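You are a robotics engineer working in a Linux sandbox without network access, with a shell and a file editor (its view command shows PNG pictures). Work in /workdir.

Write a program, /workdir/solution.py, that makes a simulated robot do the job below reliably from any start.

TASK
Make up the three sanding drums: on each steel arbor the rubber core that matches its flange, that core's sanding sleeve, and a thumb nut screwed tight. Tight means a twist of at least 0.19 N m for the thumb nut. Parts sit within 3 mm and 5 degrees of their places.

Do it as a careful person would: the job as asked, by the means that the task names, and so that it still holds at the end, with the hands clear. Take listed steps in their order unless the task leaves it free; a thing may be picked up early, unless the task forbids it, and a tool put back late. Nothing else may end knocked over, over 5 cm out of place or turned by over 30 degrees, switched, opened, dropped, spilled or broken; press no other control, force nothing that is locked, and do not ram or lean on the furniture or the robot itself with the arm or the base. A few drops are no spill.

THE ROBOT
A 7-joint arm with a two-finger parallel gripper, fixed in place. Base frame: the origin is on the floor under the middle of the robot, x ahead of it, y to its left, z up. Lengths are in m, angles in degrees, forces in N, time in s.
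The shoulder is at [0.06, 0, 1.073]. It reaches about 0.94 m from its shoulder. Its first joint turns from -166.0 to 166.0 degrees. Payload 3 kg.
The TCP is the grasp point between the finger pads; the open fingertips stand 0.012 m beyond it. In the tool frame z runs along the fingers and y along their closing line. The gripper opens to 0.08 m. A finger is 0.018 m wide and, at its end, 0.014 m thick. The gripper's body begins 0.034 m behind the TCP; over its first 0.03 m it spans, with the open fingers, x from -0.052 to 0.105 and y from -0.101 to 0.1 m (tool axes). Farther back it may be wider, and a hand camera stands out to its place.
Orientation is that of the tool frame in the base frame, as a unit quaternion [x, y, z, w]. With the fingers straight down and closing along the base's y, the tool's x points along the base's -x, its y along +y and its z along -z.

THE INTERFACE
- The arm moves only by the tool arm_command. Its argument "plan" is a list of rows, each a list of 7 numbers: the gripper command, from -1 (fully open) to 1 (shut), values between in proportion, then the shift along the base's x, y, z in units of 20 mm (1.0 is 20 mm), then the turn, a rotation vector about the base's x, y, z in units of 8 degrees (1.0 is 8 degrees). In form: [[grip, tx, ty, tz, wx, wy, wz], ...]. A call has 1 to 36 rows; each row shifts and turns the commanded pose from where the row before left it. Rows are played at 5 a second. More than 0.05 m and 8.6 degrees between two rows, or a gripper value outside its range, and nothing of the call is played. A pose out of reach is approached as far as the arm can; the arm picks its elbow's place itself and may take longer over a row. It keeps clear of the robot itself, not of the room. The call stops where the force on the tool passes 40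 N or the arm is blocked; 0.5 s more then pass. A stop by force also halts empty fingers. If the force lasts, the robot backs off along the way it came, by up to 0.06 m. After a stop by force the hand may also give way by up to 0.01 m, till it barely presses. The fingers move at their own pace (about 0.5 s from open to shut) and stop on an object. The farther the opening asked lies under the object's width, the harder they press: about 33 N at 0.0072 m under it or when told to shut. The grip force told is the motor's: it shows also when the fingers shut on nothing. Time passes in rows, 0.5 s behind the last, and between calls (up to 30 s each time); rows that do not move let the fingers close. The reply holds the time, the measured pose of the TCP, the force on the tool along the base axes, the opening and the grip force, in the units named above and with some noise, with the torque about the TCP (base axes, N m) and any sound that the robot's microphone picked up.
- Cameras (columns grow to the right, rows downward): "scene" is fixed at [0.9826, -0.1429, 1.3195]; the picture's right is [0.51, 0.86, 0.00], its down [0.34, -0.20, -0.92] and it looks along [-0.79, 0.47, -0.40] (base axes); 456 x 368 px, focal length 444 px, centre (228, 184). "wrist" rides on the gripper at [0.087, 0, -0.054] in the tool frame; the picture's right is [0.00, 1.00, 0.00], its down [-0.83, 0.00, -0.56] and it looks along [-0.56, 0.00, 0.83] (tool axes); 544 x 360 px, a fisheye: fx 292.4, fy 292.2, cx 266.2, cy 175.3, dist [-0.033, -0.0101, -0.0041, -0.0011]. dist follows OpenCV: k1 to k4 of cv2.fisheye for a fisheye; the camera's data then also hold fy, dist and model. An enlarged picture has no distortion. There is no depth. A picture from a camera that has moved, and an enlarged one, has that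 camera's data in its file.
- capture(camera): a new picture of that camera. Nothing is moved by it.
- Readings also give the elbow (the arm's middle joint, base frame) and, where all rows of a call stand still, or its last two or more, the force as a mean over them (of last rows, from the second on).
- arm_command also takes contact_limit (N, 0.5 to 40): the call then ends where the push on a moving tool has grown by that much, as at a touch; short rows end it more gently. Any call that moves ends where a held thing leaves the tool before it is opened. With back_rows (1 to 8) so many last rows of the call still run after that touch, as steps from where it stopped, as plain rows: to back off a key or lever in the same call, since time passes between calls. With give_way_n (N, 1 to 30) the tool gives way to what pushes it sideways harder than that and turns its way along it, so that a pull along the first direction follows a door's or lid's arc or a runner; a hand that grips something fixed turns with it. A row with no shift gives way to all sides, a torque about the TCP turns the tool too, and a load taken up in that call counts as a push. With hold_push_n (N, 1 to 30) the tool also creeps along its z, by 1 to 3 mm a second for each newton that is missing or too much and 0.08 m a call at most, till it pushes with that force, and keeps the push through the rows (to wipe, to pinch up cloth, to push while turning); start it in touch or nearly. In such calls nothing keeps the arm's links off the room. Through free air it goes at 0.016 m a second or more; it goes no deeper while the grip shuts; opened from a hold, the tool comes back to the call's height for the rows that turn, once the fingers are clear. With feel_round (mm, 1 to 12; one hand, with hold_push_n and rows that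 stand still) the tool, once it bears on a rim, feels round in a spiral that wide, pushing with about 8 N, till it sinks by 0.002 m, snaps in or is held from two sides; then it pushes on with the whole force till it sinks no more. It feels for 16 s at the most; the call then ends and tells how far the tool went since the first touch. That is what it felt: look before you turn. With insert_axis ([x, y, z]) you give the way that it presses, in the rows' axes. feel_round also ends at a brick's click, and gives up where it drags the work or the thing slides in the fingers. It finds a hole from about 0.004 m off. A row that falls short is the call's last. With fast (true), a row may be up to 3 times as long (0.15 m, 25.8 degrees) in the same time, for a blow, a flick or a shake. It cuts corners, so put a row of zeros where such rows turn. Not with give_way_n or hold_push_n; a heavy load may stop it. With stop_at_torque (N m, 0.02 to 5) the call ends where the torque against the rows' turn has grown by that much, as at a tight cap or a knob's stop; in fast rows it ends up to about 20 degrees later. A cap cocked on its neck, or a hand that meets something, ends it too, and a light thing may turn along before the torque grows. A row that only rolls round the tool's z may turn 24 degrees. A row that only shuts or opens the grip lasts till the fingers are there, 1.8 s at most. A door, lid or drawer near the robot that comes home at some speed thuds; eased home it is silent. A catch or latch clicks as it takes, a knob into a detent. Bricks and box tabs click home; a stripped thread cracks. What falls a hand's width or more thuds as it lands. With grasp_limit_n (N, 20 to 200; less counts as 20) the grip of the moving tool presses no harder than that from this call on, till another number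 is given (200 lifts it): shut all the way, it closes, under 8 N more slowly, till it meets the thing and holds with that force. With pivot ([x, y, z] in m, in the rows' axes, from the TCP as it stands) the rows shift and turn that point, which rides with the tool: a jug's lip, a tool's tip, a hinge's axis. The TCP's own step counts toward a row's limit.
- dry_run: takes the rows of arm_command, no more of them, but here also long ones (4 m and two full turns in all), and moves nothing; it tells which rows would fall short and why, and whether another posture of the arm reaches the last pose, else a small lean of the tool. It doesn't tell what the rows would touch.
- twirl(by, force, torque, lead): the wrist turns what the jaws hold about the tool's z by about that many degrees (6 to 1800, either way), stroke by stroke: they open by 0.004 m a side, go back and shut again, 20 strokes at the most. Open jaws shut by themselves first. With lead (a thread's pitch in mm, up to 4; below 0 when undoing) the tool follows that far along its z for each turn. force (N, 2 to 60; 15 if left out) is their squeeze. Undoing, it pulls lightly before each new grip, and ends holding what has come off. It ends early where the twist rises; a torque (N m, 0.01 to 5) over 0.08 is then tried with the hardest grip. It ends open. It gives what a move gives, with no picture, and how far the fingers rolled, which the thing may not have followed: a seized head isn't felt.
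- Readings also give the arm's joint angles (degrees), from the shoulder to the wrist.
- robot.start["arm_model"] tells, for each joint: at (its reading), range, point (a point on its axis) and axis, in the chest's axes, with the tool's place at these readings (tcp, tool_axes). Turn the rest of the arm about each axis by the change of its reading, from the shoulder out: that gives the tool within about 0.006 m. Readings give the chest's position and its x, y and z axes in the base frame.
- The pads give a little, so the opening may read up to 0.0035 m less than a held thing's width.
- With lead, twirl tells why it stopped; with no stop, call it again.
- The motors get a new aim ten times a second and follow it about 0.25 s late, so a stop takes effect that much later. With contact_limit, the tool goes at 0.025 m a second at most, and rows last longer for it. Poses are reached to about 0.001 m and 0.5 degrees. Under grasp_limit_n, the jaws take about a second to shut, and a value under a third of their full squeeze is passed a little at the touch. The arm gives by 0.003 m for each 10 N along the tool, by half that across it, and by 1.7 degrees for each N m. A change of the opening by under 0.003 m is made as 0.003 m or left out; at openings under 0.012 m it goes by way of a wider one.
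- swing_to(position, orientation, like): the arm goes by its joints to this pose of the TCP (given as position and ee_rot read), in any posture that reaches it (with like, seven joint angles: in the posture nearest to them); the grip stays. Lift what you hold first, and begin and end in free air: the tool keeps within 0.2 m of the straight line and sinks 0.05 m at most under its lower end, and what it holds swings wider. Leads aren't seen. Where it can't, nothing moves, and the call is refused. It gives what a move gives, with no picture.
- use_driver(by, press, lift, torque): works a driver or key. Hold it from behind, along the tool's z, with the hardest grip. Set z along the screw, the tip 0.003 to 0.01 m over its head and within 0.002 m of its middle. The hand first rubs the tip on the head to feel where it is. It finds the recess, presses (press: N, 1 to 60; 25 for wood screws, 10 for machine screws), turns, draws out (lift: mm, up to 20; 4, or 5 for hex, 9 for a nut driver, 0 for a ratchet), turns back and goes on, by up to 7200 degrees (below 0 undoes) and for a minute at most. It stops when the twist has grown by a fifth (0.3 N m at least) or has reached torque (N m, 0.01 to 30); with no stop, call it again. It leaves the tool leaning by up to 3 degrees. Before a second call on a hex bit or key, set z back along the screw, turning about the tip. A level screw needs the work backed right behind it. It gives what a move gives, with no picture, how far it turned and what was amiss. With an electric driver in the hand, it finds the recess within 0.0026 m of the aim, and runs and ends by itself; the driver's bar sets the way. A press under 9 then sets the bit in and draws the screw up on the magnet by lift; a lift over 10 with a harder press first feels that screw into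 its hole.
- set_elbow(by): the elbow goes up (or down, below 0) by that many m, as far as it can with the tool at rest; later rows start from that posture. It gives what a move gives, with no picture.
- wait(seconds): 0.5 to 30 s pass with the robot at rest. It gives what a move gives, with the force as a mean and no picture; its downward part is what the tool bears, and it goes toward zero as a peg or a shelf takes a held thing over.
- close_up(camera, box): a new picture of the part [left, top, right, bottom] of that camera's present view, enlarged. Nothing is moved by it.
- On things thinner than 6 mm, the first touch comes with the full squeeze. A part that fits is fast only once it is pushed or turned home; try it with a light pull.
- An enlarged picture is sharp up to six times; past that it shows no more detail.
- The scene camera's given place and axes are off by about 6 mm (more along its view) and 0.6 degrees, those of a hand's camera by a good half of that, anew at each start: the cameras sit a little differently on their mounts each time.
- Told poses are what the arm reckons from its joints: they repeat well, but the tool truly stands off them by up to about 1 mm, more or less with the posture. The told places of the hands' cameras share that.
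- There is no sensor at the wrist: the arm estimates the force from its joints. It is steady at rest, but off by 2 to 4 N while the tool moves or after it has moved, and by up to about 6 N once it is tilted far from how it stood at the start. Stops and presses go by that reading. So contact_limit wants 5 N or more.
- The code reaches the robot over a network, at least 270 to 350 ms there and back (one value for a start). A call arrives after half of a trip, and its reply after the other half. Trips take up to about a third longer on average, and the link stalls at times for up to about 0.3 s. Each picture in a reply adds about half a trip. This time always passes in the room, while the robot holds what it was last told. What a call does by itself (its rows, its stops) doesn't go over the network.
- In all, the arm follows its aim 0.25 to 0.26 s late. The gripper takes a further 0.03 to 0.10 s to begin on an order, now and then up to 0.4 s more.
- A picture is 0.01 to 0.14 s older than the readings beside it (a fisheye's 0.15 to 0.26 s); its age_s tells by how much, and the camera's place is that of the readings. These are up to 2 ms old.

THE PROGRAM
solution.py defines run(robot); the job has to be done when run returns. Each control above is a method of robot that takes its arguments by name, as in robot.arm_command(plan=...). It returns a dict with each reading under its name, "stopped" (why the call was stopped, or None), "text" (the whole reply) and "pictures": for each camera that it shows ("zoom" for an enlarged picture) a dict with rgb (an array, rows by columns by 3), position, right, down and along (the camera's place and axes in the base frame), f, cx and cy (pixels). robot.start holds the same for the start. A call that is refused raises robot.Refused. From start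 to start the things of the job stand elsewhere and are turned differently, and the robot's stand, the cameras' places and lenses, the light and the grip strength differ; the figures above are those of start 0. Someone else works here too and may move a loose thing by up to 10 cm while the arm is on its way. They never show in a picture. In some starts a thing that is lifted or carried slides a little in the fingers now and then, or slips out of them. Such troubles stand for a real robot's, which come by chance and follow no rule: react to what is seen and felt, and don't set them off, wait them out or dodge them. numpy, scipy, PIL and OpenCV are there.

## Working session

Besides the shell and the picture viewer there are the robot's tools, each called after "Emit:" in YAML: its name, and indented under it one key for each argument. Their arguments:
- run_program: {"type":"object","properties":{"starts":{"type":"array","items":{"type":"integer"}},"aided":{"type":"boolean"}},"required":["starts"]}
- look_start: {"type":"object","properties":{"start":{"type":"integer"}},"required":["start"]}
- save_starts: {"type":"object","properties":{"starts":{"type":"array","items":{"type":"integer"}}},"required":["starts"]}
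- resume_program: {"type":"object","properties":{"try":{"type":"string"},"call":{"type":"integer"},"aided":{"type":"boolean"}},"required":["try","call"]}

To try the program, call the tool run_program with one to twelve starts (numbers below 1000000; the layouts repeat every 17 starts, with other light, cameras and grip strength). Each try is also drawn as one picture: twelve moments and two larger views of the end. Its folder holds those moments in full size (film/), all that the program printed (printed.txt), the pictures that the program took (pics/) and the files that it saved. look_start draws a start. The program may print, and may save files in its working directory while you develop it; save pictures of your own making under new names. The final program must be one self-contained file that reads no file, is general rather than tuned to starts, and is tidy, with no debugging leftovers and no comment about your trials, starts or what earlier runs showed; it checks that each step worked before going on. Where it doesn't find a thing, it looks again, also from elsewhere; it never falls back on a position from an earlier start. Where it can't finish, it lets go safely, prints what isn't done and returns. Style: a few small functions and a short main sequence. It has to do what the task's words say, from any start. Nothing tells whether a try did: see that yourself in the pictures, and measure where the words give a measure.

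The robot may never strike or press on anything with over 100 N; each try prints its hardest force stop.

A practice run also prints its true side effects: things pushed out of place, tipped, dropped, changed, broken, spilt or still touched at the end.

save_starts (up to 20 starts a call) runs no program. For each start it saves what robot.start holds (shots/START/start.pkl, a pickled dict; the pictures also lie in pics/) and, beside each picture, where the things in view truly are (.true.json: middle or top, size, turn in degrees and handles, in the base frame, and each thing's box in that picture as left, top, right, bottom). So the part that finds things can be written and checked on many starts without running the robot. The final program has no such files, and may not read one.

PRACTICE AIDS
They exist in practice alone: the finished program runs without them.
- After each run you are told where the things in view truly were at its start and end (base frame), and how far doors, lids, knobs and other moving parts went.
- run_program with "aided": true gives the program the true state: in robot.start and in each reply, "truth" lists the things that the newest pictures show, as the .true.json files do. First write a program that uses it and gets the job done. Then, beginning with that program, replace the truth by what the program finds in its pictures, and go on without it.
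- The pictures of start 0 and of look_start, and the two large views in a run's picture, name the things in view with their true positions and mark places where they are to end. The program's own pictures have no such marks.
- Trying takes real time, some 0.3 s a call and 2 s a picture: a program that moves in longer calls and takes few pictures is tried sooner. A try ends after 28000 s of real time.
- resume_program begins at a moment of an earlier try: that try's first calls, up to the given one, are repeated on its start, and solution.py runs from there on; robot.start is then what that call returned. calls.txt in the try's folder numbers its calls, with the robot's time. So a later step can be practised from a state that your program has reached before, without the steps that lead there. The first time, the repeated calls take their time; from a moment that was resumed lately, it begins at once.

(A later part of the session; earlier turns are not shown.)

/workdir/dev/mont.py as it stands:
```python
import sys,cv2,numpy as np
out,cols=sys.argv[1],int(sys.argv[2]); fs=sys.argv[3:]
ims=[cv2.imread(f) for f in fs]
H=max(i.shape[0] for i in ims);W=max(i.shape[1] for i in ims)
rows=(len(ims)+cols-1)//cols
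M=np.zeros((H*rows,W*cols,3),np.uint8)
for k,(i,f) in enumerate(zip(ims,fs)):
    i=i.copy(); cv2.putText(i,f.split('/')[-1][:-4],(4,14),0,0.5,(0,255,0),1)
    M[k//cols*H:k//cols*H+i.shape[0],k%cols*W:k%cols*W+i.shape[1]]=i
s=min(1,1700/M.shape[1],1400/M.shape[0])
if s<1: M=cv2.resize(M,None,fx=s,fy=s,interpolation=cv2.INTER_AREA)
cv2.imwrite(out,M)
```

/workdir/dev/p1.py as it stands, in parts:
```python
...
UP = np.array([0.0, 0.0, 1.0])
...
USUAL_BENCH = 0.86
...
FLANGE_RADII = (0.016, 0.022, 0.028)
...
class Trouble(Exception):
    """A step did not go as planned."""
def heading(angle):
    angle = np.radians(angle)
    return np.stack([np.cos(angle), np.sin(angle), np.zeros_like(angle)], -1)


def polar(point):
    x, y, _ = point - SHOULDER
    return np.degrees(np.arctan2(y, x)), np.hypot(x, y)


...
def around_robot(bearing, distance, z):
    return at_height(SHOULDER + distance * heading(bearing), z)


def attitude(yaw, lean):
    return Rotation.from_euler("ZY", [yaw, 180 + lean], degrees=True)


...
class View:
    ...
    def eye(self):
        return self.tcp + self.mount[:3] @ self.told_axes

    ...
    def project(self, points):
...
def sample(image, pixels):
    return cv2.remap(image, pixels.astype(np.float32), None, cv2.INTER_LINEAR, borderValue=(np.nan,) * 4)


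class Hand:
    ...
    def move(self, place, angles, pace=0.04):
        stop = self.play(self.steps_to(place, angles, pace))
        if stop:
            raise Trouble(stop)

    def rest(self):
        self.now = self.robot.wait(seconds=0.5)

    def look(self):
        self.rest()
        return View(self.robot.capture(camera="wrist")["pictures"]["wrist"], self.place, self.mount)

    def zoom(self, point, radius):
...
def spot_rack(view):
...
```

View /tmp/m.png

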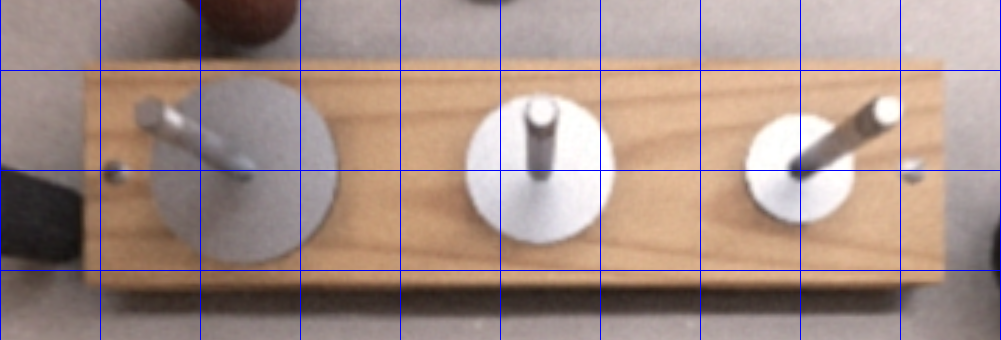

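```bash
cd /workdir; sed -i 's/FLANGE_SHIFTS = .*/FLANGE_SHIFTS = (-0.085, -0.008, 0.080)/; s/^BOARD = .*/BOARD = (0.127, 0.033)/' dev/p1.py
cat > dev/p2.py <<'E'


STEEL = (-1.0, 0.0, 1.0)


def find_edges(view, tone, outline, reach):
    """Where the tone falls most steeply across a closed outline: pixels, normals per metre, contrast."""
    pixels = view.project(outline)
    tangent = np.roll(pixels, -1, 0) - np.roll(pixels, 1, 0)
    normal = tangent[:, ::-1] * [1, -1] / (np.linalg.norm(tangent, axis=1, keepdims=True) + 1e-9)
    normal *= np.sign((normal * (pixels - pixels.mean(0))).sum())
    scale = view.picture["f"] / np.linalg.norm(outline.mean(0) - view.eye)
    span = max(reach * scale, 2) + 2
    offsets = np.arange(-span, span, 0.25)
    profile = sample(view.logs, pixels[:, None] + offsets[:, None] * normal[:, None]) @ tone
    fall = np.nan_to_num(profile[:, :-12] - profile[:, 12:])
    found = pixels + offsets[fall.argmax(1) + 6, None] * normal
    return found, normal / scale, fall.max(1)


def fit_outlines(outlines, values, spread, tone, reaches):
    """Adjusts values till outlines(values), pairs of view and outline, lie on edges. Also gives their support."""
    def misses(change):
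        return np.concatenate([((view.project(outline) - found) * normal).sum(1) for (view, outline), (found, normal, _)
                               in zip(outlines(values + change * spread), edges)])

    change = np.zeros(len(values))
    for reach in reaches:
        edges = [find_edges(view, tone, outline, reach) for view, outline in outlines(values + change * spread)]
        clear = np.clip(np.concatenate([edge[2] for edge in edges]) / 0.08 - 0.5, 0, 1)
        miss = misses(change)
        slopes = np.transpose([(misses(change + nudge) - miss) * 1e3 for nudge in np.eye(len(values)) / 1e3])
        step = 0 * change
        for tolerance in reach * np.geomspace(1, 0.2, 8):
            weighted = slopes.T * clear / (1 + ((miss + slopes @ step) / tolerance) ** 2) ** 2 / (2 * tolerance) ** 2
            step = -np.linalg.solve(weighted @ slopes + np.eye(len(values)), weighted @ miss + change)
        change += step
    support = np.mean(clear * np.exp(-(misses(change) / (reaches[-1] / 2)) ** 2))
    return values + change * spread, support


def fit_flanges(mount, views, flanges, reaches, mount_spread):
    def outlines(values):
        mount[:] = values[7:]
        return [(view, [*values[2 * size:2 * size + 2], values[6]] + FLANGE_RADII[size] * circle) for size, view in views]

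    circle = heading(np.arange(0, 360, 4))
    spread = np.array([0.01] * 7 + [mount_spread] * 6)
    values, support = fit_outlines(outlines, np.r_[flanges[:, :2].ravel(), flanges[0, 2], mount], spread, STEEL, reaches)
    return np.c_[values[:6].reshape(3, 2), [values[6]] * 3], support


def measure_rack(hand, flanges):
    views = []
    for yaw, lean in ((-70, 0), (0, -22), (50, 0), (160, 0)):
        angles = polar(flanges[1])[0] + yaw, lean
        hand.move(flanges[1] - attitude(*angles).apply(0.165 * UP), angles)
        hand.rest()
        views += [(size, hand.zoom(flanges[size], 0.045)) for size in range(3)]
    return fit_flanges(hand.mount, views, flanges, (0.012, 0.008, 0.004, 0.002, 0.001), 0.005)


def find_rack(hand):
    scene = hand.robot.start["pictures"]["scene"]
    ray = scene["along"] + 0.17 * scene["down"]
    bearing, _ = polar(scene["position"] + ray * (USUAL_BENCH - scene["position"][2]) / ray[2])
    for aside, distance in product((0, 30, -30, 60, -60), (0.48, 0.62)):
        hand.move(around_robot(bearing + aside, distance, USUAL_BENCH + 0.32), (bearing + aside, 15))
        score, flanges = spot_rack(hand.look())
        print("rack", score, flanges)
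        if score > 0.55:
            flanges, support = measure_rack(hand, flanges)
            print("measured", support, flanges, np.linalg.norm(np.diff(flanges, axis=0), axis=1), hand.mount)
            if support > 0.4:
                return flanges
    raise Trouble("the rack with the arbors was not found")
E
cat > dev/log.py <<'E'


import pickle
class Spy:
    def __init__(s, robot):
        s.r, s.start, s.Refused, s.last, s.n, s.calls = robot, robot.start, robot.Refused, robot.start, 0, 0
    def __getattr__(s, name):
        def call(**kw):
            r = getattr(s.r, name)(**kw); s.calls += 1
            if 'position' in r: s.last = r
            if r.get('pictures'):
                pickle.dump(dict(pic=list(r['pictures'].values())[0], truth=r.get('truth'), kw=kw, last={k: v for k, v in s.last.items() if k not in ('pictures', 'truth')}), open(f'v{s.calls:03d}.pkl', 'wb'))
            with open('trace.txt', 'a') as f:
                skip = ('elbow', 'chest', 'joints allow', 'mean force')
                print(s.calls, name, {k: v for k, v in kw.items() if k != 'plan'}, ' | '.join(l for l in r['text'].split('\n') if not l.startswith(skip)), file=f)
            return r
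        return call
_run = run
def run(robot): _run(Spy(robot))
E
cat dev/p1.py dev/p2.py > solution.py; cat >> solution.py <<'E'
def run(robot):
    hand = Hand(robot)
    flanges = find_rack(hand)
    pickle.dump(dict(flanges=flanges, mount=hand.mount), open('cal.pkl', 'wb'))
    bearing, distance = polar(flanges[1])
    for side, out in ((1, 1), (1, 0), (1, -1), (0, -1), (0, 0), (0, 1), (-1, 1), (-1, 0), (-1, -1)):
        b = bearing + np.degrees(side * 0.22 / distance)
        hand.move(around_robot(b, np.clip(distance - 0.02 + 0.14 * out, 0.33, 0.70), flanges[0, 2] + 0.28), (b, 8))
        hand.look()
E
cat dev/log.py >> solution.py
```

```text
(no output)
```

Emit:
run_program:
  starts: [7,13,2,14]
  aided: true

```text
start 7: the program ran to its end; ended at 67 s after 50 calls; force stops 0; side effects: none; picture: runs/013_start7/film.png
truly, at the start (base frame, m): small drum core middle [0.33, -0.713, 0.885], turned -154.0 degrees; small sanding sleeve middle [0.239, -0.469, 0.884], turned -52.0 degrees; medium drum core middle [0.18, -0.484, 0.885], turned -86.0 degrees; medium sanding sleeve middle [-0.062, -0.499, 0.884], turned 104.0 degrees; large drum core middle [0.363, -0.528, 0.885], turned -68.0 degrees; large sanding sleeve middle [0.084, -0.469, 0.884], turned -155.0 degrees; thumb nut middle [0.205, -0.537, 0.868], turned 6.0 degrees; thumb nut middle [0.138, -0.546, 0.868], turned 70.0 degrees; thumb nut middle [0.015, -0.768, 0.868], turned 15.0 degrees; vice jaw middle [-0.3, -0.433, 0.93], slid to 0.0 (shut 0.0, open 0.08); vice screw bar middle [-0.3, -0.359, 0.906], turned to 0.0 degrees (shut 0.0, open 200.0)
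truly, at the end (base frame, m): small drum core middle [0.33, -0.713, 0.885], turned -154.0 degrees; small sanding sleeve middle [0.239, -0.469, 0.884], turned -52.0 degrees; medium drum core middle [0.18, -0.484, 0.885], turned -86.0 degrees; medium sanding sleeve middle [-0.062, -0.499, 0.884], turned 104.0 degrees; large drum core middle [0.363, -0.528, 0.885], turned -68.0 degrees; large sanding sleeve middle [0.084, -0.469, 0.884], turned -155.0 degrees; thumb nut middle [0.205, -0.537, 0.868], turned 6.0 degrees; thumb nut middle [0.138, -0.546, 0.868], turned 70.0 degrees; thumb nut middle [0.015, -0.768, 0.868], turned 15.0 degrees; vice jaw middle [-0.3, -0.433, 0.93], slid to 0.0 (shut 0.0, open 0.08); vice screw bar middle [-0.3, -0.359, 0.906], turned to 0.0 degrees (shut 0.0, open 200.0); pencil middle [0.08, -0.705, 0.864], turned -175.0 degrees; open wax tin middle [-0.15, -0.75, 0.871], turned 180.0 degrees
truly, parts that move: vice jaw slides from 0 (shut) to 80 (open) mm: 0 at the start, 0 to 0 on the way, 0 at the end; vice screw bar turns from 0 (shut) to 200 (open) degrees: 0 at the start, 0 to 0 on the way, 0 at the end; sanding disc turns from 0 (shut) to 360 (open) degrees: 0 at the start, 0 to 0 on the way, 0 at the end; sander switch turns from -10 (shut) to 10 (open) degrees: -10 at the start, -10 to -10 on the way, -10 at the end
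rack 0.8231520056724548 [[ 0.1816 -0.6072  0.884 ]
 [ 0.1046 -0.6072  0.884 ]
 [ 0.0166 -0.6072  0.884 ]]
measured 0.8715336033133857 [[ 0.18525976 -0.61410323  0.88381189]
 [ 0.10779003 -0.61376463  0.88381189]
 [ 0.01928741 -0.61332767  0.88381189]] [0.07747046 0.0885037 ] [ 0.002574   -0.04042791 -0.09305063  0.00591649  0.0025167   0.00050552]

start 13: the program ran to its end; ended at 63 s after 50 calls; force stops 0; side effects: none; picture: runs/013_start13/film.png
truly, at the start (base frame, m): small drum core middle [0.547, 0.347, 0.885], turned 35.0 degrees; small sanding sleeve middle [0.67, 0.059, 0.884], turned 45.0 degrees; medium drum core middle [0.621, 0.441, 0.885], turned -54.0 degrees; medium sanding sleeve middle [0.812, 0.147, 0.884], turned -64.0 degrees; large drum core middle [0.688, 0.519, 0.885], turned 180.0 degrees; large sanding sleeve middle [0.508, 0.199, 0.884], turned 135.0 degrees; thumb nut middle [0.597, 0.378, 0.868], turned 8.0 degrees; thumb nut middle [0.544, 0.296, 0.868], turned -66.0 degrees; thumb nut middle [0.607, 0.219, 0.868], turned 165.0 degrees; vice jaw middle [0.484, -0.15, 0.93], slid to 0.0 (shut 0.0, open 0.08); vice screw bar middle [0.409, -0.15, 0.906], turned to 0.0 degrees (shut 0.0, open 200.0); open wax tin middle [0.8, 0.0, 0.871], turned -90.0 degrees
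truly, at the end (base frame, m): small drum core middle [0.547, 0.347, 0.885], turned 35.0 degrees; small sanding sleeve middle [0.67, 0.059, 0.884], turned 45.0 degrees; medium drum core middle [0.621, 0.441, 0.885], turned -54.0 degrees; medium sanding sleeve middle [0.812, 0.147, 0.884], turned -64.0 degrees; large drum core middle [0.688, 0.519, 0.885], turned 180.0 degrees; large sanding sleeve middle [0.508, 0.199, 0.884], turned 135.0 degrees; thumb nut middle [0.597, 0.378, 0.868], turned 8.0 degrees; thumb nut middle [0.544, 0.296, 0.868], turned -66.0 degrees; thumb nut middle [0.607, 0.219, 0.868], turned 165.0 degrees; vice jaw middle [0.484, -0.15, 0.93], slid to 0.0 (shut 0.0, open 0.08); vice screw bar middle [0.409, -0.15, 0.906], turned to 0.0 degrees (shut 0.0, open 200.0); open wax tin middle [0.8, 0.0, 0.871], turned -90.0 degrees; pencil middle [0.755, 0.23, 0.864], turned -85.0 degrees
truly, parts that move: vice jaw slides from 0 (shut) to 80 (open) mm: 0 at the start, 0 to 0 on the way, 0 at the end; vice screw bar turns from 0 (shut) to 200 (open) degrees: 0 at the start, 0 to 0 on the way, 0 at the end; sanding disc turns from 0 (shut) to 360 (open) degrees: 0 at the start, 0 to 0 on the way, 0 at the end; sander switch turns from -10 (shut) to 10 (open) degrees: -10 at the start, -10 to -10 on the way, -10 at the end
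rack 0.8488690257072449 [[0.658  0.3368 0.884 ]
 [0.658  0.2598 0.884 ]
 [0.658  0.1718 0.884 ]]
measured 0.796414838610185 [[0.6636066  0.33472623 0.88274034]
 [0.66416921 0.25735571 0.88274034]
 [0.6648187  0.16890754 0.88274034]] [0.07737257 0.08845055] [-0.00444558 -0.04461781 -0.09815542  0.00857582 -0.00026691  0.00169491]

start 2: the program ran to its end; ended at 62 s after 50 calls; force stops 0; side effects: none; picture: runs/013_start2/film.png
truly, at the start (base frame, m): small drum core middle [0.568, 0.156, 0.885], turned 180.0 degrees; small sanding sleeve middle [0.545, 0.306, 0.884], turned -29.0 degrees; medium drum core middle [0.692, 0.563, 0.885], turned -32.0 degrees; medium sanding sleeve middle [0.637, 0.141, 0.884], turned 117.0 degrees; large drum core middle [0.598, 0.24, 0.885], turned 178.0 degrees; large sanding sleeve middle [0.548, 0.509, 0.884], turned -15.0 degrees; thumb nut middle [0.618, 0.3, 0.868], turned -105.0 degrees; thumb nut middle [0.508, 0.226, 0.868], turned -177.0 degrees; thumb nut middle [0.5, 0.109, 0.868], turned 13.0 degrees
truly, at the end (base frame, m): small drum core middle [0.568, 0.156, 0.885], turned 180.0 degrees; small sanding sleeve middle [0.545, 0.306, 0.884], turned -29.0 degrees; medium drum core middle [0.692, 0.563, 0.885], turned -32.0 degrees; medium sanding sleeve middle [0.637, 0.141, 0.884], turned 117.0 degrees; large drum core middle [0.598, 0.24, 0.885], turned 178.0 degrees; large sanding sleeve middle [0.548, 0.509, 0.884], turned -15.0 degrees; thumb nut middle [0.618, 0.3, 0.868], turned -105.0 degrees; thumb nut middle [0.508, 0.226, 0.868], turned -177.0 degrees; thumb nut middle [0.5, 0.109, 0.868], turned 13.0 degrees; vice jaw middle [0.484, -0.1, 0.93], slid to 0.0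 (shut 0.0, open 0.08); vice screw bar middle [0.409, -0.1, 0.906], turned to 0.0 degrees (shut 0.0, open 200.0); open wax tin middle [0.8, 0.05, 0.871], turned -90.0 degrees; pencil middle [0.755, 0.28, 0.864], turned -85.0 degrees; sander switch middle [0.945, 0.1, 0.915], turned to -10.0 degrees (shut -10.0, open 10.0)
truly, parts that move: sanding disc turns from 0 (shut) to 360 (open) degrees: 0 at the start, 0 to 0 on the way, 0 at the end; vice jaw slides from 0 (shut) to 80 (open) mm: 0 at the start, 0 to 0 on the way, 0 at the end; vice screw bar turns from 0 (shut) to 200 (open) degrees: 0 at the start, 0 to 0 on the way, 0 at the end; sander switch turns from -10 (shut) to 10 (open) degrees: -10 at the start, -10 to -10 on the way, -10 at the end
rack 0.7811434864997864 [[0.6649 0.3848 0.884 ]
 [0.6649 0.3078 0.884 ]
 [0.6649 0.2198 0.884 ]]
measured 0.8287865038079232 [[0.6638148  0.384937   0.88353823]
 [0.66420076 0.3076225  0.88353823]
 [0.66465964 0.21908306 0.88353823]] [0.07731546 0.08854063] [ 1.20155808e-03 -4.38769147e-02 -1.00102047e-01  2.53207572e-04
 -5.90018348e-03  2.31556769e-05]

start 14: the program ran to its end; ended at 70 s after 50 calls; force stops 0; side effects: none; picture: runs/013_start14/film.png
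truly, at the start (base frame, m): small drum core middle [0.627, -0.001, 0.885], turned 86.0 degrees; small sanding sleeve middle [0.232, -0.327, 0.884], turned 115.0 degrees; medium drum core middle [0.592, -0.06, 0.885], turned 143.0 degrees; medium sanding sleeve middle [0.304, -0.401, 0.884], turned -106.0 degrees; large drum core middle [0.412, -0.115, 0.885], turned -147.0 degrees; large sanding sleeve middle [0.348, -0.191, 0.884], turned -117.0 degrees; thumb nut middle [0.536, -0.124, 0.868], turned 64.0 degrees; thumb nut middle [0.486, -0.152, 0.868], turned -129.0 degrees; thumb nut middle [0.298, -0.304, 0.868], turned -69.0 degrees
truly, at the end (base frame, m): small drum core middle [0.627, -0.001, 0.885], turned 86.0 degrees; small sanding sleeve middle [0.232, -0.327, 0.884], turned 115.0 degrees; medium drum core middle [0.592, -0.06, 0.885], turned 143.0 degrees; medium sanding sleeve middle [0.304, -0.401, 0.884], turned -106.0 degrees; large drum core middle [0.412, -0.115, 0.885], turned -147.0 degrees; large sanding sleeve middle [0.348, -0.191, 0.884], turned -117.0 degrees; thumb nut middle [0.536, -0.124, 0.868], turned 64.0 degrees; thumb nut middle [0.486, -0.152, 0.868], turned -129.0 degrees; thumb nut middle [0.298, -0.304, 0.868], turned -69.0 degrees; vice jaw middle [0.059, -0.413, 0.93], slid to 0.0 (shut 0.0, open 0.08); vice screw bar middle [0.006, -0.36, 0.906], turned to 0.0 degrees (shut 0.0, open 200.0); open wax tin middle [0.389, -0.53, 0.871], turned -135.0 degrees; pencil middle [0.52, -0.336, 0.864], turned -130.0 degrees
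truly, parts that move: sanding disc turns from 0 (shut) to 360 (open) degrees: 0 at the start, 0 to 0 on the way, 0 at the end; vice jaw slides from 0 (shut) to 80 (open) mm: 0 at the start, 0 to 0 on the way, 0 at the end; sander switch turns from -10 (shut) to 10 (open) degrees: -10 at the start, -10 to -10 on the way, -10 at the end; vice screw bar turns from 0 (shut) to 200 (open) degrees: 0 at the start, 0 to 0 on the way, 0 at the end
rack 0.8025243878364563 [[ 0.53130408 -0.19149592  0.884     ]
 [ 0.47685685 -0.24594315  0.884     ]
 [ 0.41463146 -0.30816854  0.884     ]]
measured 0.8817749883592721 [[ 0.52956445 -0.19719594  0.88430494]
 [ 0.47476434 -0.25205809  0.88430494]
 [ 0.41211324 -0.31476095  0.88430494]] [0.07754293 0.08863865] [-0.00204042 -0.04390399 -0.09337618  0.00477138  0.00249111  0.0021959 ]
```

```bash
cd /workdir; python3 - <<'E'
for f in ('dev/p2.py','solution.py'):
    s=open(f).read()
    s=s.replace("""    for yaw, lean in ((-70, 0), (0, -22), (50, 0), (160, 0)):
        angles = polar(flanges[1])[0] + yaw, lean
        hand.move(flanges[1] - attitude(*angles).apply(0.165 * UP), angles)
        hand.rest()
        views += [(size, hand.zoom(flanges[size], 0.045)) for size in range(3)]
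""","""    for over, yaw, lean, sizes in ((1, -80, 0, [1]), (2, 0, 0, [1, 2]), (1, 0, -22, [0, 2]), (0, 0, 0, [0, 1]),
                                   (1, 85, 0, [1]), (2, 165, 0, [1, 2]), (0, 165, 0, [0, 1])):
        angles = polar(flanges[1])[0] + yaw, lean
        hand.move(flanges[over] - attitude(*angles).apply(0.15 * UP), angles)
        hand.rest()
        views += [(size, hand.zoom(flanges[size], 0.045)) for size in sizes]
""").replace('print("rack", score, flanges)','print("rack", round(score,2))').replace('print("measured", support, flanges, np.linalg.norm(np.diff(flanges, axis=0), axis=1), hand.mount)','print("measured", round(support,2), (flanges*1000).round(1).tolist(), np.linalg.norm(np.diff(flanges, axis=0), axis=1))')
    open(f,'w').write(s)
E
```

```text
(no output)
```

Emit:
run_program:
  starts: [0,1,5,8,10,15,28,30]
  aided: true

```text
start 0: the program ran to its end; ended at 80 s after 56 calls; force stops 0; side effects: none; picture: runs/014_start0/film.png
truly, at the start (base frame, m): small drum core middle [0.362, 0.093, 0.885], turned -81.0 degrees; small sanding sleeve middle [0.452, 0.065, 0.884], turned -149.0 degrees; medium drum core middle [0.432, 0.334, 0.885], turned -95.0 degrees; medium sanding sleeve middle [0.446, -0.013, 0.884], turned 64.0 degrees; large drum core middle [0.487, 0.514, 0.885], turned 86.0 degrees; large sanding sleeve middle [0.54, 0.403, 0.884], turned -95.0 degrees; thumb nut middle [0.392, 0.179, 0.868], turned -37.0 degrees; thumb nut middle [0.428, 0.455, 0.868], turned 39.0 degrees; thumb nut middle [0.438, 0.255, 0.868], turned 17.0 degrees
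truly, at the end (base frame, m): small drum core middle [0.362, 0.093, 0.885], turned -81.0 degrees; small sanding sleeve middle [0.452, 0.065, 0.884], turned -149.0 degrees; medium drum core middle [0.432, 0.334, 0.885], turned -95.0 degrees; medium sanding sleeve middle [0.446, -0.013, 0.884], turned 64.0 degrees; large drum core middle [0.487, 0.514, 0.885], turned 86.0 degrees; large sanding sleeve middle [0.54, 0.403, 0.884], turned -95.0 degrees; thumb nut middle [0.392, 0.179, 0.868], turned -37.0 degrees; thumb nut middle [0.428, 0.455, 0.868], turned 39.0 degrees; thumb nut middle [0.438, 0.255, 0.868], turned 17.0 degrees; vice jaw middle [0.334, -0.2, 0.93], slid to 0.0 (shut 0.0, open 0.08); vice screw bar middle [0.259, -0.2, 0.906], turned to 0.0 degrees (shut 0.0, open 200.0); open wax tin middle [0.65, -0.05, 0.871], turned -90.0 degrees; pencil middle [0.605, 0.18, 0.864], turned -85.0 degrees
truly, parts that move: sanding disc turns from 0 (shut) to 360 (open) degrees: 0 at the start, 0 to 0 on the way, 0 at the end; vice jaw slides from 0 (shut) to 80 (open) mm: 0 at the start, 0 to 0 on the way, 0 at the end; vice screw bar turns from 0 (shut) to 200 (open) degrees: 0 at the start, 0 to 0 on the way, 0 at the end; sander switch turns from -10 (shut) to 10 (open) degrees: -10 at the start, -10 to -10 on the way, -10 at the end
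rack 0.9
measured 0.87 [[514.2, 285.0, 884.1], [514.3, 208.0, 884.1], [514.3, 119.9, 884.1]] [0.07707613 0.0880472 ]

start 1: the program ran to its end; ended at 75 s after 56 calls; force stops 0; side effects: none; picture: runs/014_start1/film.png
truly, at the start (base frame, m): small drum core middle [0.608, -0.038, 0.885], turned -123.0 degrees; small sanding sleeve middle [0.684, 0.0, 0.884], turned -174.0 degrees; medium drum core middle [0.576, 0.307, 0.885], turned -69.0 degrees; medium sanding sleeve middle [0.524, 0.201, 0.884], turned 105.0 degrees; large drum core middle [0.446, 0.31, 0.885], turned 112.0 degrees; large sanding sleeve middle [0.467, 0.109, 0.884], turned 38.0 degrees; thumb nut middle [0.662, 0.14, 0.868], turned -110.0 degrees; thumb nut middle [0.505, 0.467, 0.868], turned -157.0 degrees; thumb nut middle [0.489, 0.011, 0.868], turned -173.0 degrees; vice jaw middle [0.434, -0.25, 0.93], slid to 0.0 (shut 0.0, open 0.08); vice screw bar middle [0.359, -0.25, 0.906], turned to 0.0 degrees (shut 0.0, open 200.0); open wax tin middle [0.75, -0.1, 0.871], turned -90.0 degrees
truly, at the end (base frame, m): small drum core middle [0.608, -0.038, 0.885], turned -123.0 degrees; small sanding sleeve middle [0.684, 0.0, 0.884], turned -174.0 degrees; medium drum core middle [0.576, 0.307, 0.885], turned -69.0 degrees; medium sanding sleeve middle [0.524, 0.201, 0.884], turned 105.0 degrees; large drum core middle [0.446, 0.31, 0.885], turned 112.0 degrees; large sanding sleeve middle [0.467, 0.109, 0.884], turned 38.0 degrees; thumb nut middle [0.662, 0.14, 0.868], turned -110.0 degrees; thumb nut middle [0.505, 0.467, 0.868], turned -157.0 degrees; thumb nut middle [0.489, 0.011, 0.868], turned -173.0 degrees; vice jaw middle [0.434, -0.25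, 0.93], slid to 0.0 (shut 0.0, open 0.08); vice screw bar middle [0.359, -0.25, 0.906], turned to 0.0 degrees (shut 0.0, open 200.0); open wax tin middle [0.75, -0.1, 0.871], turned -90.0 degrees; pencil middle [0.705, 0.13, 0.864], turned -85.0 degrees
truly, parts that move: vice jaw slides from 0 (shut) to 80 (open) mm: 0 at the start, 0 to 0 on the way, 0 at the end; vice screw bar turns from 0 (shut) to 200 (open) degrees: 0 at the start, 0 to 0 on the way, 0 at the end; sanding disc turns from 0 (shut) to 360 (open) degrees: 0 at the start, 0 to 0 on the way, 0 at the end; sander switch turns from -10 (shut) to 10 (open) degrees: -10 at the start, -10 to -10 on the way, -10 at the end
rack 0.8
measured 0.86 [[614.1, 234.6, 884.5], [614.1, 157.6, 884.5], [614.1, 69.5, 884.5]] [0.07706978 0.08808401]

start 5: the program ran to its end; ended at 78 s after 56 calls; force stops 0; side effects: none; picture: runs/014_start5/film.png
truly, at the start (base frame, m): small drum core middle [0.44, 0.119, 0.885], turned -71.0 degrees; small sanding sleeve middle [0.383, 0.128, 0.884], turned 16.0 degrees; medium drum core middle [0.487, 0.398, 0.885], turned 55.0 degrees; medium sanding sleeve middle [0.371, -0.068, 0.884], turned -98.0 degrees; large drum core middle [0.451, 0.232, 0.885], turned 174.0 degrees; large sanding sleeve middle [0.448, -0.064, 0.884], turned 168.0 degrees; thumb nut middle [0.415, 0.065, 0.868], turned 155.0 degrees; thumb nut middle [0.657, 0.351, 0.868], turned -167.0 degrees; thumb nut middle [0.513, -0.027, 0.868], turned 162.0 degrees; pencil middle [0.605, 0.13, 0.864], turned -85.0 degrees; vice jaw middle [0.334, -0.25, 0.93], slid to 0.0 (shut 0.0, open 0.08); vice screw bar middle [0.259, -0.25, 0.906], turned to 0.0 degrees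 (shut 0.0, open 200.0); pine offcut middle [0.62, 0.3, 0.87], turned -80.0 degrees; open wax tin middle [0.65, -0.1, 0.871], turned -90.0 degrees
truly, at the end (base frame, m): small drum core middle [0.44, 0.119, 0.885], turned -71.0 degrees; small sanding sleeve middle [0.383, 0.128, 0.884], turned 16.0 degrees; medium drum core middle [0.487, 0.398, 0.885], turned 55.0 degrees; medium sanding sleeve middle [0.371, -0.068, 0.884], turned -98.0 degrees; large drum core middle [0.451, 0.232, 0.885], turned 174.0 degrees; large sanding sleeve middle [0.448, -0.064, 0.884], turned 168.0 degrees; thumb nut middle [0.415, 0.065, 0.868], turned 155.0 degrees; thumb nut middle [0.657, 0.351, 0.868], turned -167.0 degrees; thumb nut middle [0.513, -0.027, 0.868], turned 162.0 degrees; vice jaw middle [0.334, -0.25, 0.93], slid to 0.0 (shut 0.0, open 0.08); vice screw bar middle [0.259, -0.25, 0.906], turned to 0.0 degrees (shut 0.0, open 200.0); open wax tin middle [0.65, -0.1, 0.871], turned -90.0 degrees; pencil middle [0.605, 0.13, 0.864], turned -85.0 degrees
truly, parts that move: vice jaw slides from 0 (shut) to 80 (open) mm: 0 at the start, 0 to 0 on the way, 0 at the end; vice screw bar turns from 0 (shut) to 200 (open) degrees: 0 at the start, 0 to 0 on the way, 0 at the end; sanding disc turns from 0 (shut) to 360 (open) degrees: 0 at the start, 0 to 0 on the way, 0 at the end; sander switch turns from -10 (shut) to 10 (open) degrees: -10 at the start, -10 to -10 on the way, -10 at the end
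rack 0.89
measured 0.85 [[514.0, 235.0, 884.0], [513.8, 158.1, 884.0], [513.7, 70.1, 884.0]] [0.07687246 0.08801095]

start 8: the program ran to its end; ended at 78 s after 56 calls; force stops 0; side effects: none; picture: runs/014_start8/film.png
truly, at the start (base frame, m): small drum core middle [0.372, 0.451, 0.885], turned -152.0 degrees; small sanding sleeve middle [0.489, 0.3, 0.884], turned 87.0 degrees; medium drum core middle [0.551, 0.361, 0.885], turned -77.0 degrees; medium sanding sleeve middle [0.374, 0.122, 0.884], turned -115.0 degrees; large drum core middle [0.28, 0.248, 0.885], turned -45.0 degrees; large sanding sleeve middle [0.404, -0.068, 0.884], turned 97.0 degrees; thumb nut middle [0.414, 0.218, 0.868], turned -21.0 degrees; thumb nut middle [0.406, 0.392, 0.868], turned -58.0 degrees; thumb nut middle [0.497, -0.016, 0.868], turned -119.0 degrees
truly, at the end (base frame, m): small drum core middle [0.372, 0.451, 0.885], turned -152.0 degrees; small sanding sleeve middle [0.489, 0.3, 0.884], turned 87.0 degrees; medium drum core middle [0.551, 0.361, 0.885], turned -77.0 degrees; medium sanding sleeve middle [0.374, 0.122, 0.884], turned -115.0 degrees; large drum core middle [0.28, 0.248, 0.885], turned -45.0 degrees; large sanding sleeve middle [0.404, -0.068, 0.884], turned 97.0 degrees; thumb nut middle [0.414, 0.218, 0.868], turned -21.0 degrees; thumb nut middle [0.406, 0.392, 0.868], turned -58.0 degrees; thumb nut middle [0.497, -0.016, 0.868], turned -119.0 degrees; vice jaw middle [0.284, -0.25, 0.93], slid to 0.0 (shut 0.0, open 0.08); open wax tin middle [0.6, -0.1, 0.871], turned -90.0 degrees; vice screw bar middle [0.209, -0.25, 0.906], turned to 0.0 degrees (shut 0.0, open 200.0); pencil middle [0.555, 0.13,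 0.864], turned -85.0 degrees; sander switch middle [0.745, -0.05, 0.915], turned to -10.0 degrees (shut -10.0, open 10.0); sanding disc middle [0.776, 0.09, 0.99], turned to 0.0 degrees (shut 0.0, open 360.0)
truly, parts that move: sanding disc turns from 0 (shut) to 360 (open) degrees: 0 at the start, 0 to 0 on the way, 0 at the end; vice jaw slides from 0 (shut) to 80 (open) mm: 0 at the start, 0 to 0 on the way, 0 at the end; sander switch turns from -10 (shut) to 10 (open) degrees: -10 at the start, -10 to -10 on the way, -10 at the end; vice screw bar turns from 0 (shut) to 200 (open) degrees: 0 at the start, 0 to 0 on the way, 0 at the end
rack 0.88
measured 0.83 [[464.1, 235.1, 884.2], [464.2, 158.0, 884.2], [464.2, 70.0, 884.2]] [0.0770328  0.08802028]

start 10: the program ran to its end; ended at 77 s after 56 calls; force stops 0; side effects: none; picture: runs/014_start10/film.png
truly, at the start (base frame, m): small drum core middle [0.142, 0.555, 0.885], turned 156.0 degrees; small sanding sleeve middle [0.312, 0.4, 0.884], turned 4.0 degrees; medium drum core middle [0.015, 0.567, 0.885], turned -136.0 degrees; medium sanding sleeve middle [0.391, 0.434, 0.884], turned -108.0 degrees; large drum core middle [0.087, 0.652, 0.885], turned -122.0 degrees; large sanding sleeve middle [0.182, 0.447, 0.884], turned -127.0 degrees; thumb nut middle [0.23, 0.389, 0.868], turned 168.0 degrees; thumb nut middle [0.036, 0.784, 0.868], turned -16.0 degrees; thumb nut middle [0.276, 0.315, 0.868], turned -137.0 degrees; pencil middle [0.336, 0.591, 0.864], turned -40.0 degrees
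truly, at the end (base frame, m): small drum core middle [0.142, 0.555, 0.885], turned 156.0 degrees; small sanding sleeve middle [0.312, 0.4, 0.884], turned 4.0 degrees; medium drum core middle [0.015, 0.567, 0.885], turned -136.0 degrees; medium sanding sleeve middle [0.391, 0.434, 0.884], turned -108.0 degrees; large drum core middle [0.087, 0.652, 0.885], turned -122.0 degrees; large sanding sleeve middle [0.182, 0.447, 0.884], turned -127.0 degrees; thumb nut middle [0.23, 0.389, 0.868], turned 168.0 degrees; thumb nut middle [0.036, 0.784, 0.868], turned -16.0 degrees; thumb nut middle [0.276, 0.315, 0.868], turned -137.0 degrees; vice jaw middle [0.413, 0.13, 0.93], slid to 0.0 (shut 0.0, open 0.08); vice screw bar middle [0.36, 0.077, 0.906], turned to 0.0 degrees (shut 0.0, open 200.0); open wax tin middle [0.53, 0.46, 0.871], turned -45.0 degrees; pencil middle [0.336, 0.591, 0.864], turned -40.0 degrees
truly, parts that move: sanding disc turns from 0 (shut) to 360 (open) degrees: 0 at the start, 0 to 0 on the way, 0 at the end; sander switch turns from -10 (shut) to 10 (open) degrees: -10 at the start, -10 to -10 on the way, -10 at the end; vice jaw slides from 0 (shut) to 80 (open) mm: 0 at the start, 0 to 0 on the way, 0 at the end; vice screw bar turns from 0 (shut) to 200 (open) degrees: 0 at the start, 0 to 0 on the way, 0 at the end
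rack 0.86
measured 0.82 [[196.9, 599.8, 882.9], [251.2, 545.7, 882.9], [313.4, 483.7, 882.9]] [0.07667574 0.08782926]

start 15: the program ran to its end; ended at 77 s after 56 calls; force stops 0; side effects: none; picture: runs/014_start15/film.png
truly, at the start (base frame, m): small drum core middle [0.555, 0.219, 0.885], turned 171.0 degrees; small sanding sleeve middle [0.627, 0.041, 0.884], turned 78.0 degrees; medium drum core middle [0.492, 0.399, 0.885], turned 5.0 degrees; medium sanding sleeve middle [0.491, 0.317, 0.884], turned -74.0 degrees; large drum core middle [0.578, 0.421, 0.885], turned -91.0 degrees; large sanding sleeve middle [0.549, 0.142, 0.884], turned 10.0 degrees; thumb nut middle [0.488, 0.459, 0.868], turned -123.0 degrees; thumb nut middle [0.513, 0.511, 0.868], turned 67.0 degrees; thumb nut middle [0.445, 0.155, 0.868], turned 169.0 degrees
truly, at the end (base frame, m): small drum core middle [0.555, 0.219, 0.885], turned 171.0 degrees; small sanding sleeve middle [0.627, 0.041, 0.884], turned 78.0 degrees; medium drum core middle [0.492, 0.399, 0.885], turned 5.0 degrees; medium sanding sleeve middle [0.491, 0.317, 0.884], turned -74.0 degrees; large drum core middle [0.578, 0.421, 0.885], turned -91.0 degrees; large sanding sleeve middle [0.549, 0.142, 0.884], turned 10.0 degrees; thumb nut middle [0.488, 0.459, 0.868], turned -123.0 degrees; thumb nut middle [0.513, 0.511, 0.868], turned 67.0 degrees; thumb nut middle [0.445, 0.155, 0.868], turned 169.0 degrees; vice jaw middle [0.434, -0.15, 0.93], slid to 0.0 (shut 0.0, open 0.08); vice screw bar middle [0.359, -0.15, 0.906], turned to 0.0 degrees (shut 0.0, open 200.0); open wax tin middle [0.75, 0.0, 0.871], turned -90.0 degrees; pencil middle [0.705, 0.23, 0.864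], turned -85.0 degrees
truly, parts that move: sanding disc turns from 0 (shut) to 360 (open) degrees: 0 at the start, 0 to 0 on the way, 0 at the end; vice jaw slides from 0 (shut) to 80 (open) mm: 0 at the start, 0 to 0 on the way, 0 at the end; vice screw bar turns from 0 (shut) to 200 (open) degrees: 0 at the start, 0 to 0 on the way, 0 at the end; sander switch turns from -10 (shut) to 10 (open) degrees: -10 at the start, -10 to -10 on the way, -10 at the end
rack 0.86
measured 0.77 [[614.9, 335.5, 884.0], [614.8, 258.6, 884.0], [614.7, 170.6, 884.0]] [0.07692694 0.08795677]

start 28: the program ran to its end; ended at 80 s after 56 calls; force stops 0; side effects: none; picture: runs/014_start28/film.png
truly, at the start (base frame, m): small drum core middle [0.627, -0.049, 0.885], turned 57.0 degrees; small sanding sleeve middle [0.553, 0.014, 0.884], turned 13.0 degrees; medium drum core middle [0.576, 0.405, 0.885], turned 168.0 degrees; medium sanding sleeve middle [0.471, 0.056, 0.884], turned 170.0 degrees; large drum core middle [0.637, 0.279, 0.885], turned 124.0 degrees; large sanding sleeve middle [0.489, 0.195, 0.884], turned -178.0 degrees; thumb nut middle [0.533, 0.336, 0.868], turned 26.0 degrees; thumb nut middle [0.744, 0.327, 0.868], turned -157.0 degrees; thumb nut middle [0.538, 0.094, 0.868], turned -65.0 degrees; pencil middle [0.705, 0.08, 0.864], turned -85.0 degrees
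truly, at the end (base frame, m): small drum core middle [0.627, -0.049, 0.885], turned 57.0 degrees; small sanding sleeve middle [0.553, 0.014, 0.884], turned 13.0 degrees; medium drum core middle [0.576, 0.405, 0.885], turned 168.0 degrees; medium sanding sleeve middle [0.471, 0.056, 0.884], turned 170.0 degrees; large drum core middle [0.637, 0.279, 0.885], turned 124.0 degrees; large sanding sleeve middle [0.489, 0.195, 0.884], turned -178.0 degrees; thumb nut middle [0.533, 0.336, 0.868], turned 26.0 degrees; thumb nut middle [0.744, 0.327, 0.868], turned -157.0 degrees; thumb nut middle [0.538, 0.094, 0.868], turned -65.0 degrees; vice jaw middle [0.434, -0.3, 0.93], slid to 0.0 (shut 0.0, open 0.08); vice screw bar middle [0.359, -0.3, 0.906], turned to 0.0 degrees (shut 0.0, open 200.0); open wax tin middle [0.75, -0.15, 0.871], turned -90.0 degrees; pencil middle [0.705, 0.08, 0.864], turned -85.0 degrees
truly, parts that move: sanding disc turns from 0 (shut) to 360 (open) degrees: 0 at the start, 0 to 0 on the way, 0 at the end; vice jaw slides from 0 (shut) to 80 (open) mm: 0 at the start, 0 to 0 on the way, 0 at the end; sander switch turns from -10 (shut) to 10 (open) degrees: -10 at the start, -10 to -10 on the way, -10 at the end; vice screw bar turns from 0 (shut) to 200 (open) degrees: 0 at the start, 0 to 0 on the way, 0 at the end
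rack 0.85
measured 0.86 [[613.8, 185.5, 883.5], [613.9, 108.5, 883.5], [614.0, 20.4, 883.5]] [0.07705614 0.08803306]

start 30: the program ran to its end; ended at 77 s after 56 calls; force stops 0; side effects: none; picture: runs/014_start30/film.png
truly, at the start (base frame, m): small drum core middle [0.547, 0.347, 0.885], turned 35.0 degrees; small sanding sleeve middle [0.67, 0.059, 0.884], turned 45.0 degrees; medium drum core middle [0.621, 0.44, 0.885], turned -54.0 degrees; medium sanding sleeve middle [0.812, 0.147, 0.884], turned -64.0 degrees; large drum core middle [0.688, 0.519, 0.885], turned 180.0 degrees; large sanding sleeve middle [0.508, 0.199, 0.884], turned 135.0 degrees; thumb nut middle [0.597, 0.377, 0.868], turned 8.0 degrees; thumb nut middle [0.544, 0.296, 0.868], turned -66.0 degrees; thumb nut middle [0.608, 0.219, 0.868], turned 165.0 degrees
truly, at the end (base frame, m): small drum core middle [0.547, 0.347, 0.885], turned 35.0 degrees; small sanding sleeve middle [0.67, 0.059, 0.884], turned 45.0 degrees; medium drum core middle [0.621, 0.44, 0.885], turned -54.0 degrees; medium sanding sleeve middle [0.812, 0.147, 0.884], turned -64.0 degrees; large drum core middle [0.688, 0.519, 0.885], turned 180.0 degrees; large sanding sleeve middle [0.508, 0.199, 0.884], turned 135.0 degrees; thumb nut middle [0.597, 0.377, 0.868], turned 8.0 degrees; thumb nut middle [0.544, 0.296, 0.868], turned -66.0 degrees; thumb nut middle [0.608, 0.219, 0.868], turned 165.0 degrees; vice jaw middle [0.484, -0.15, 0.93], slid to 0.0 (shut 0.0, open 0.08); vice screw bar middle [0.409, -0.15, 0.906], turned to 0.0 degrees (shut 0.0, open 200.0); open wax tin middle [0.8, 0.0, 0.871], turned -90.0 degrees; pencil middle [0.755, 0.23, 0.864], turned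 -85.0 degrees
truly, parts that move: sanding disc turns from 0 (shut) to 360 (open) degrees: 0 at the start, 0 to 0 on the way, 0 at the end; vice jaw slides from 0 (shut) to 80 (open) mm: 0 at the start, 0 to 0 on the way, 0 at the end; vice screw bar turns from 0 (shut) to 200 (open) degrees: 0 at the start, 0 to 0 on the way, 0 at the end; sander switch turns from -10 (shut) to 10 (open) degrees: -10 at the start, -10 to -10 on the way, -10 at the end
rack 0.84
measured 0.85 [[664.1, 334.8, 883.7], [664.1, 257.8, 883.7], [663.8, 169.8, 883.7]] [0.07695585 0.08805802]
```

```bash
cd /workdir; python3 dev/mont.py /tmp/m.png 3 $(ls runs/013_start7/pics/*wrist.png | tail -9)
```

```text
(no output)
```

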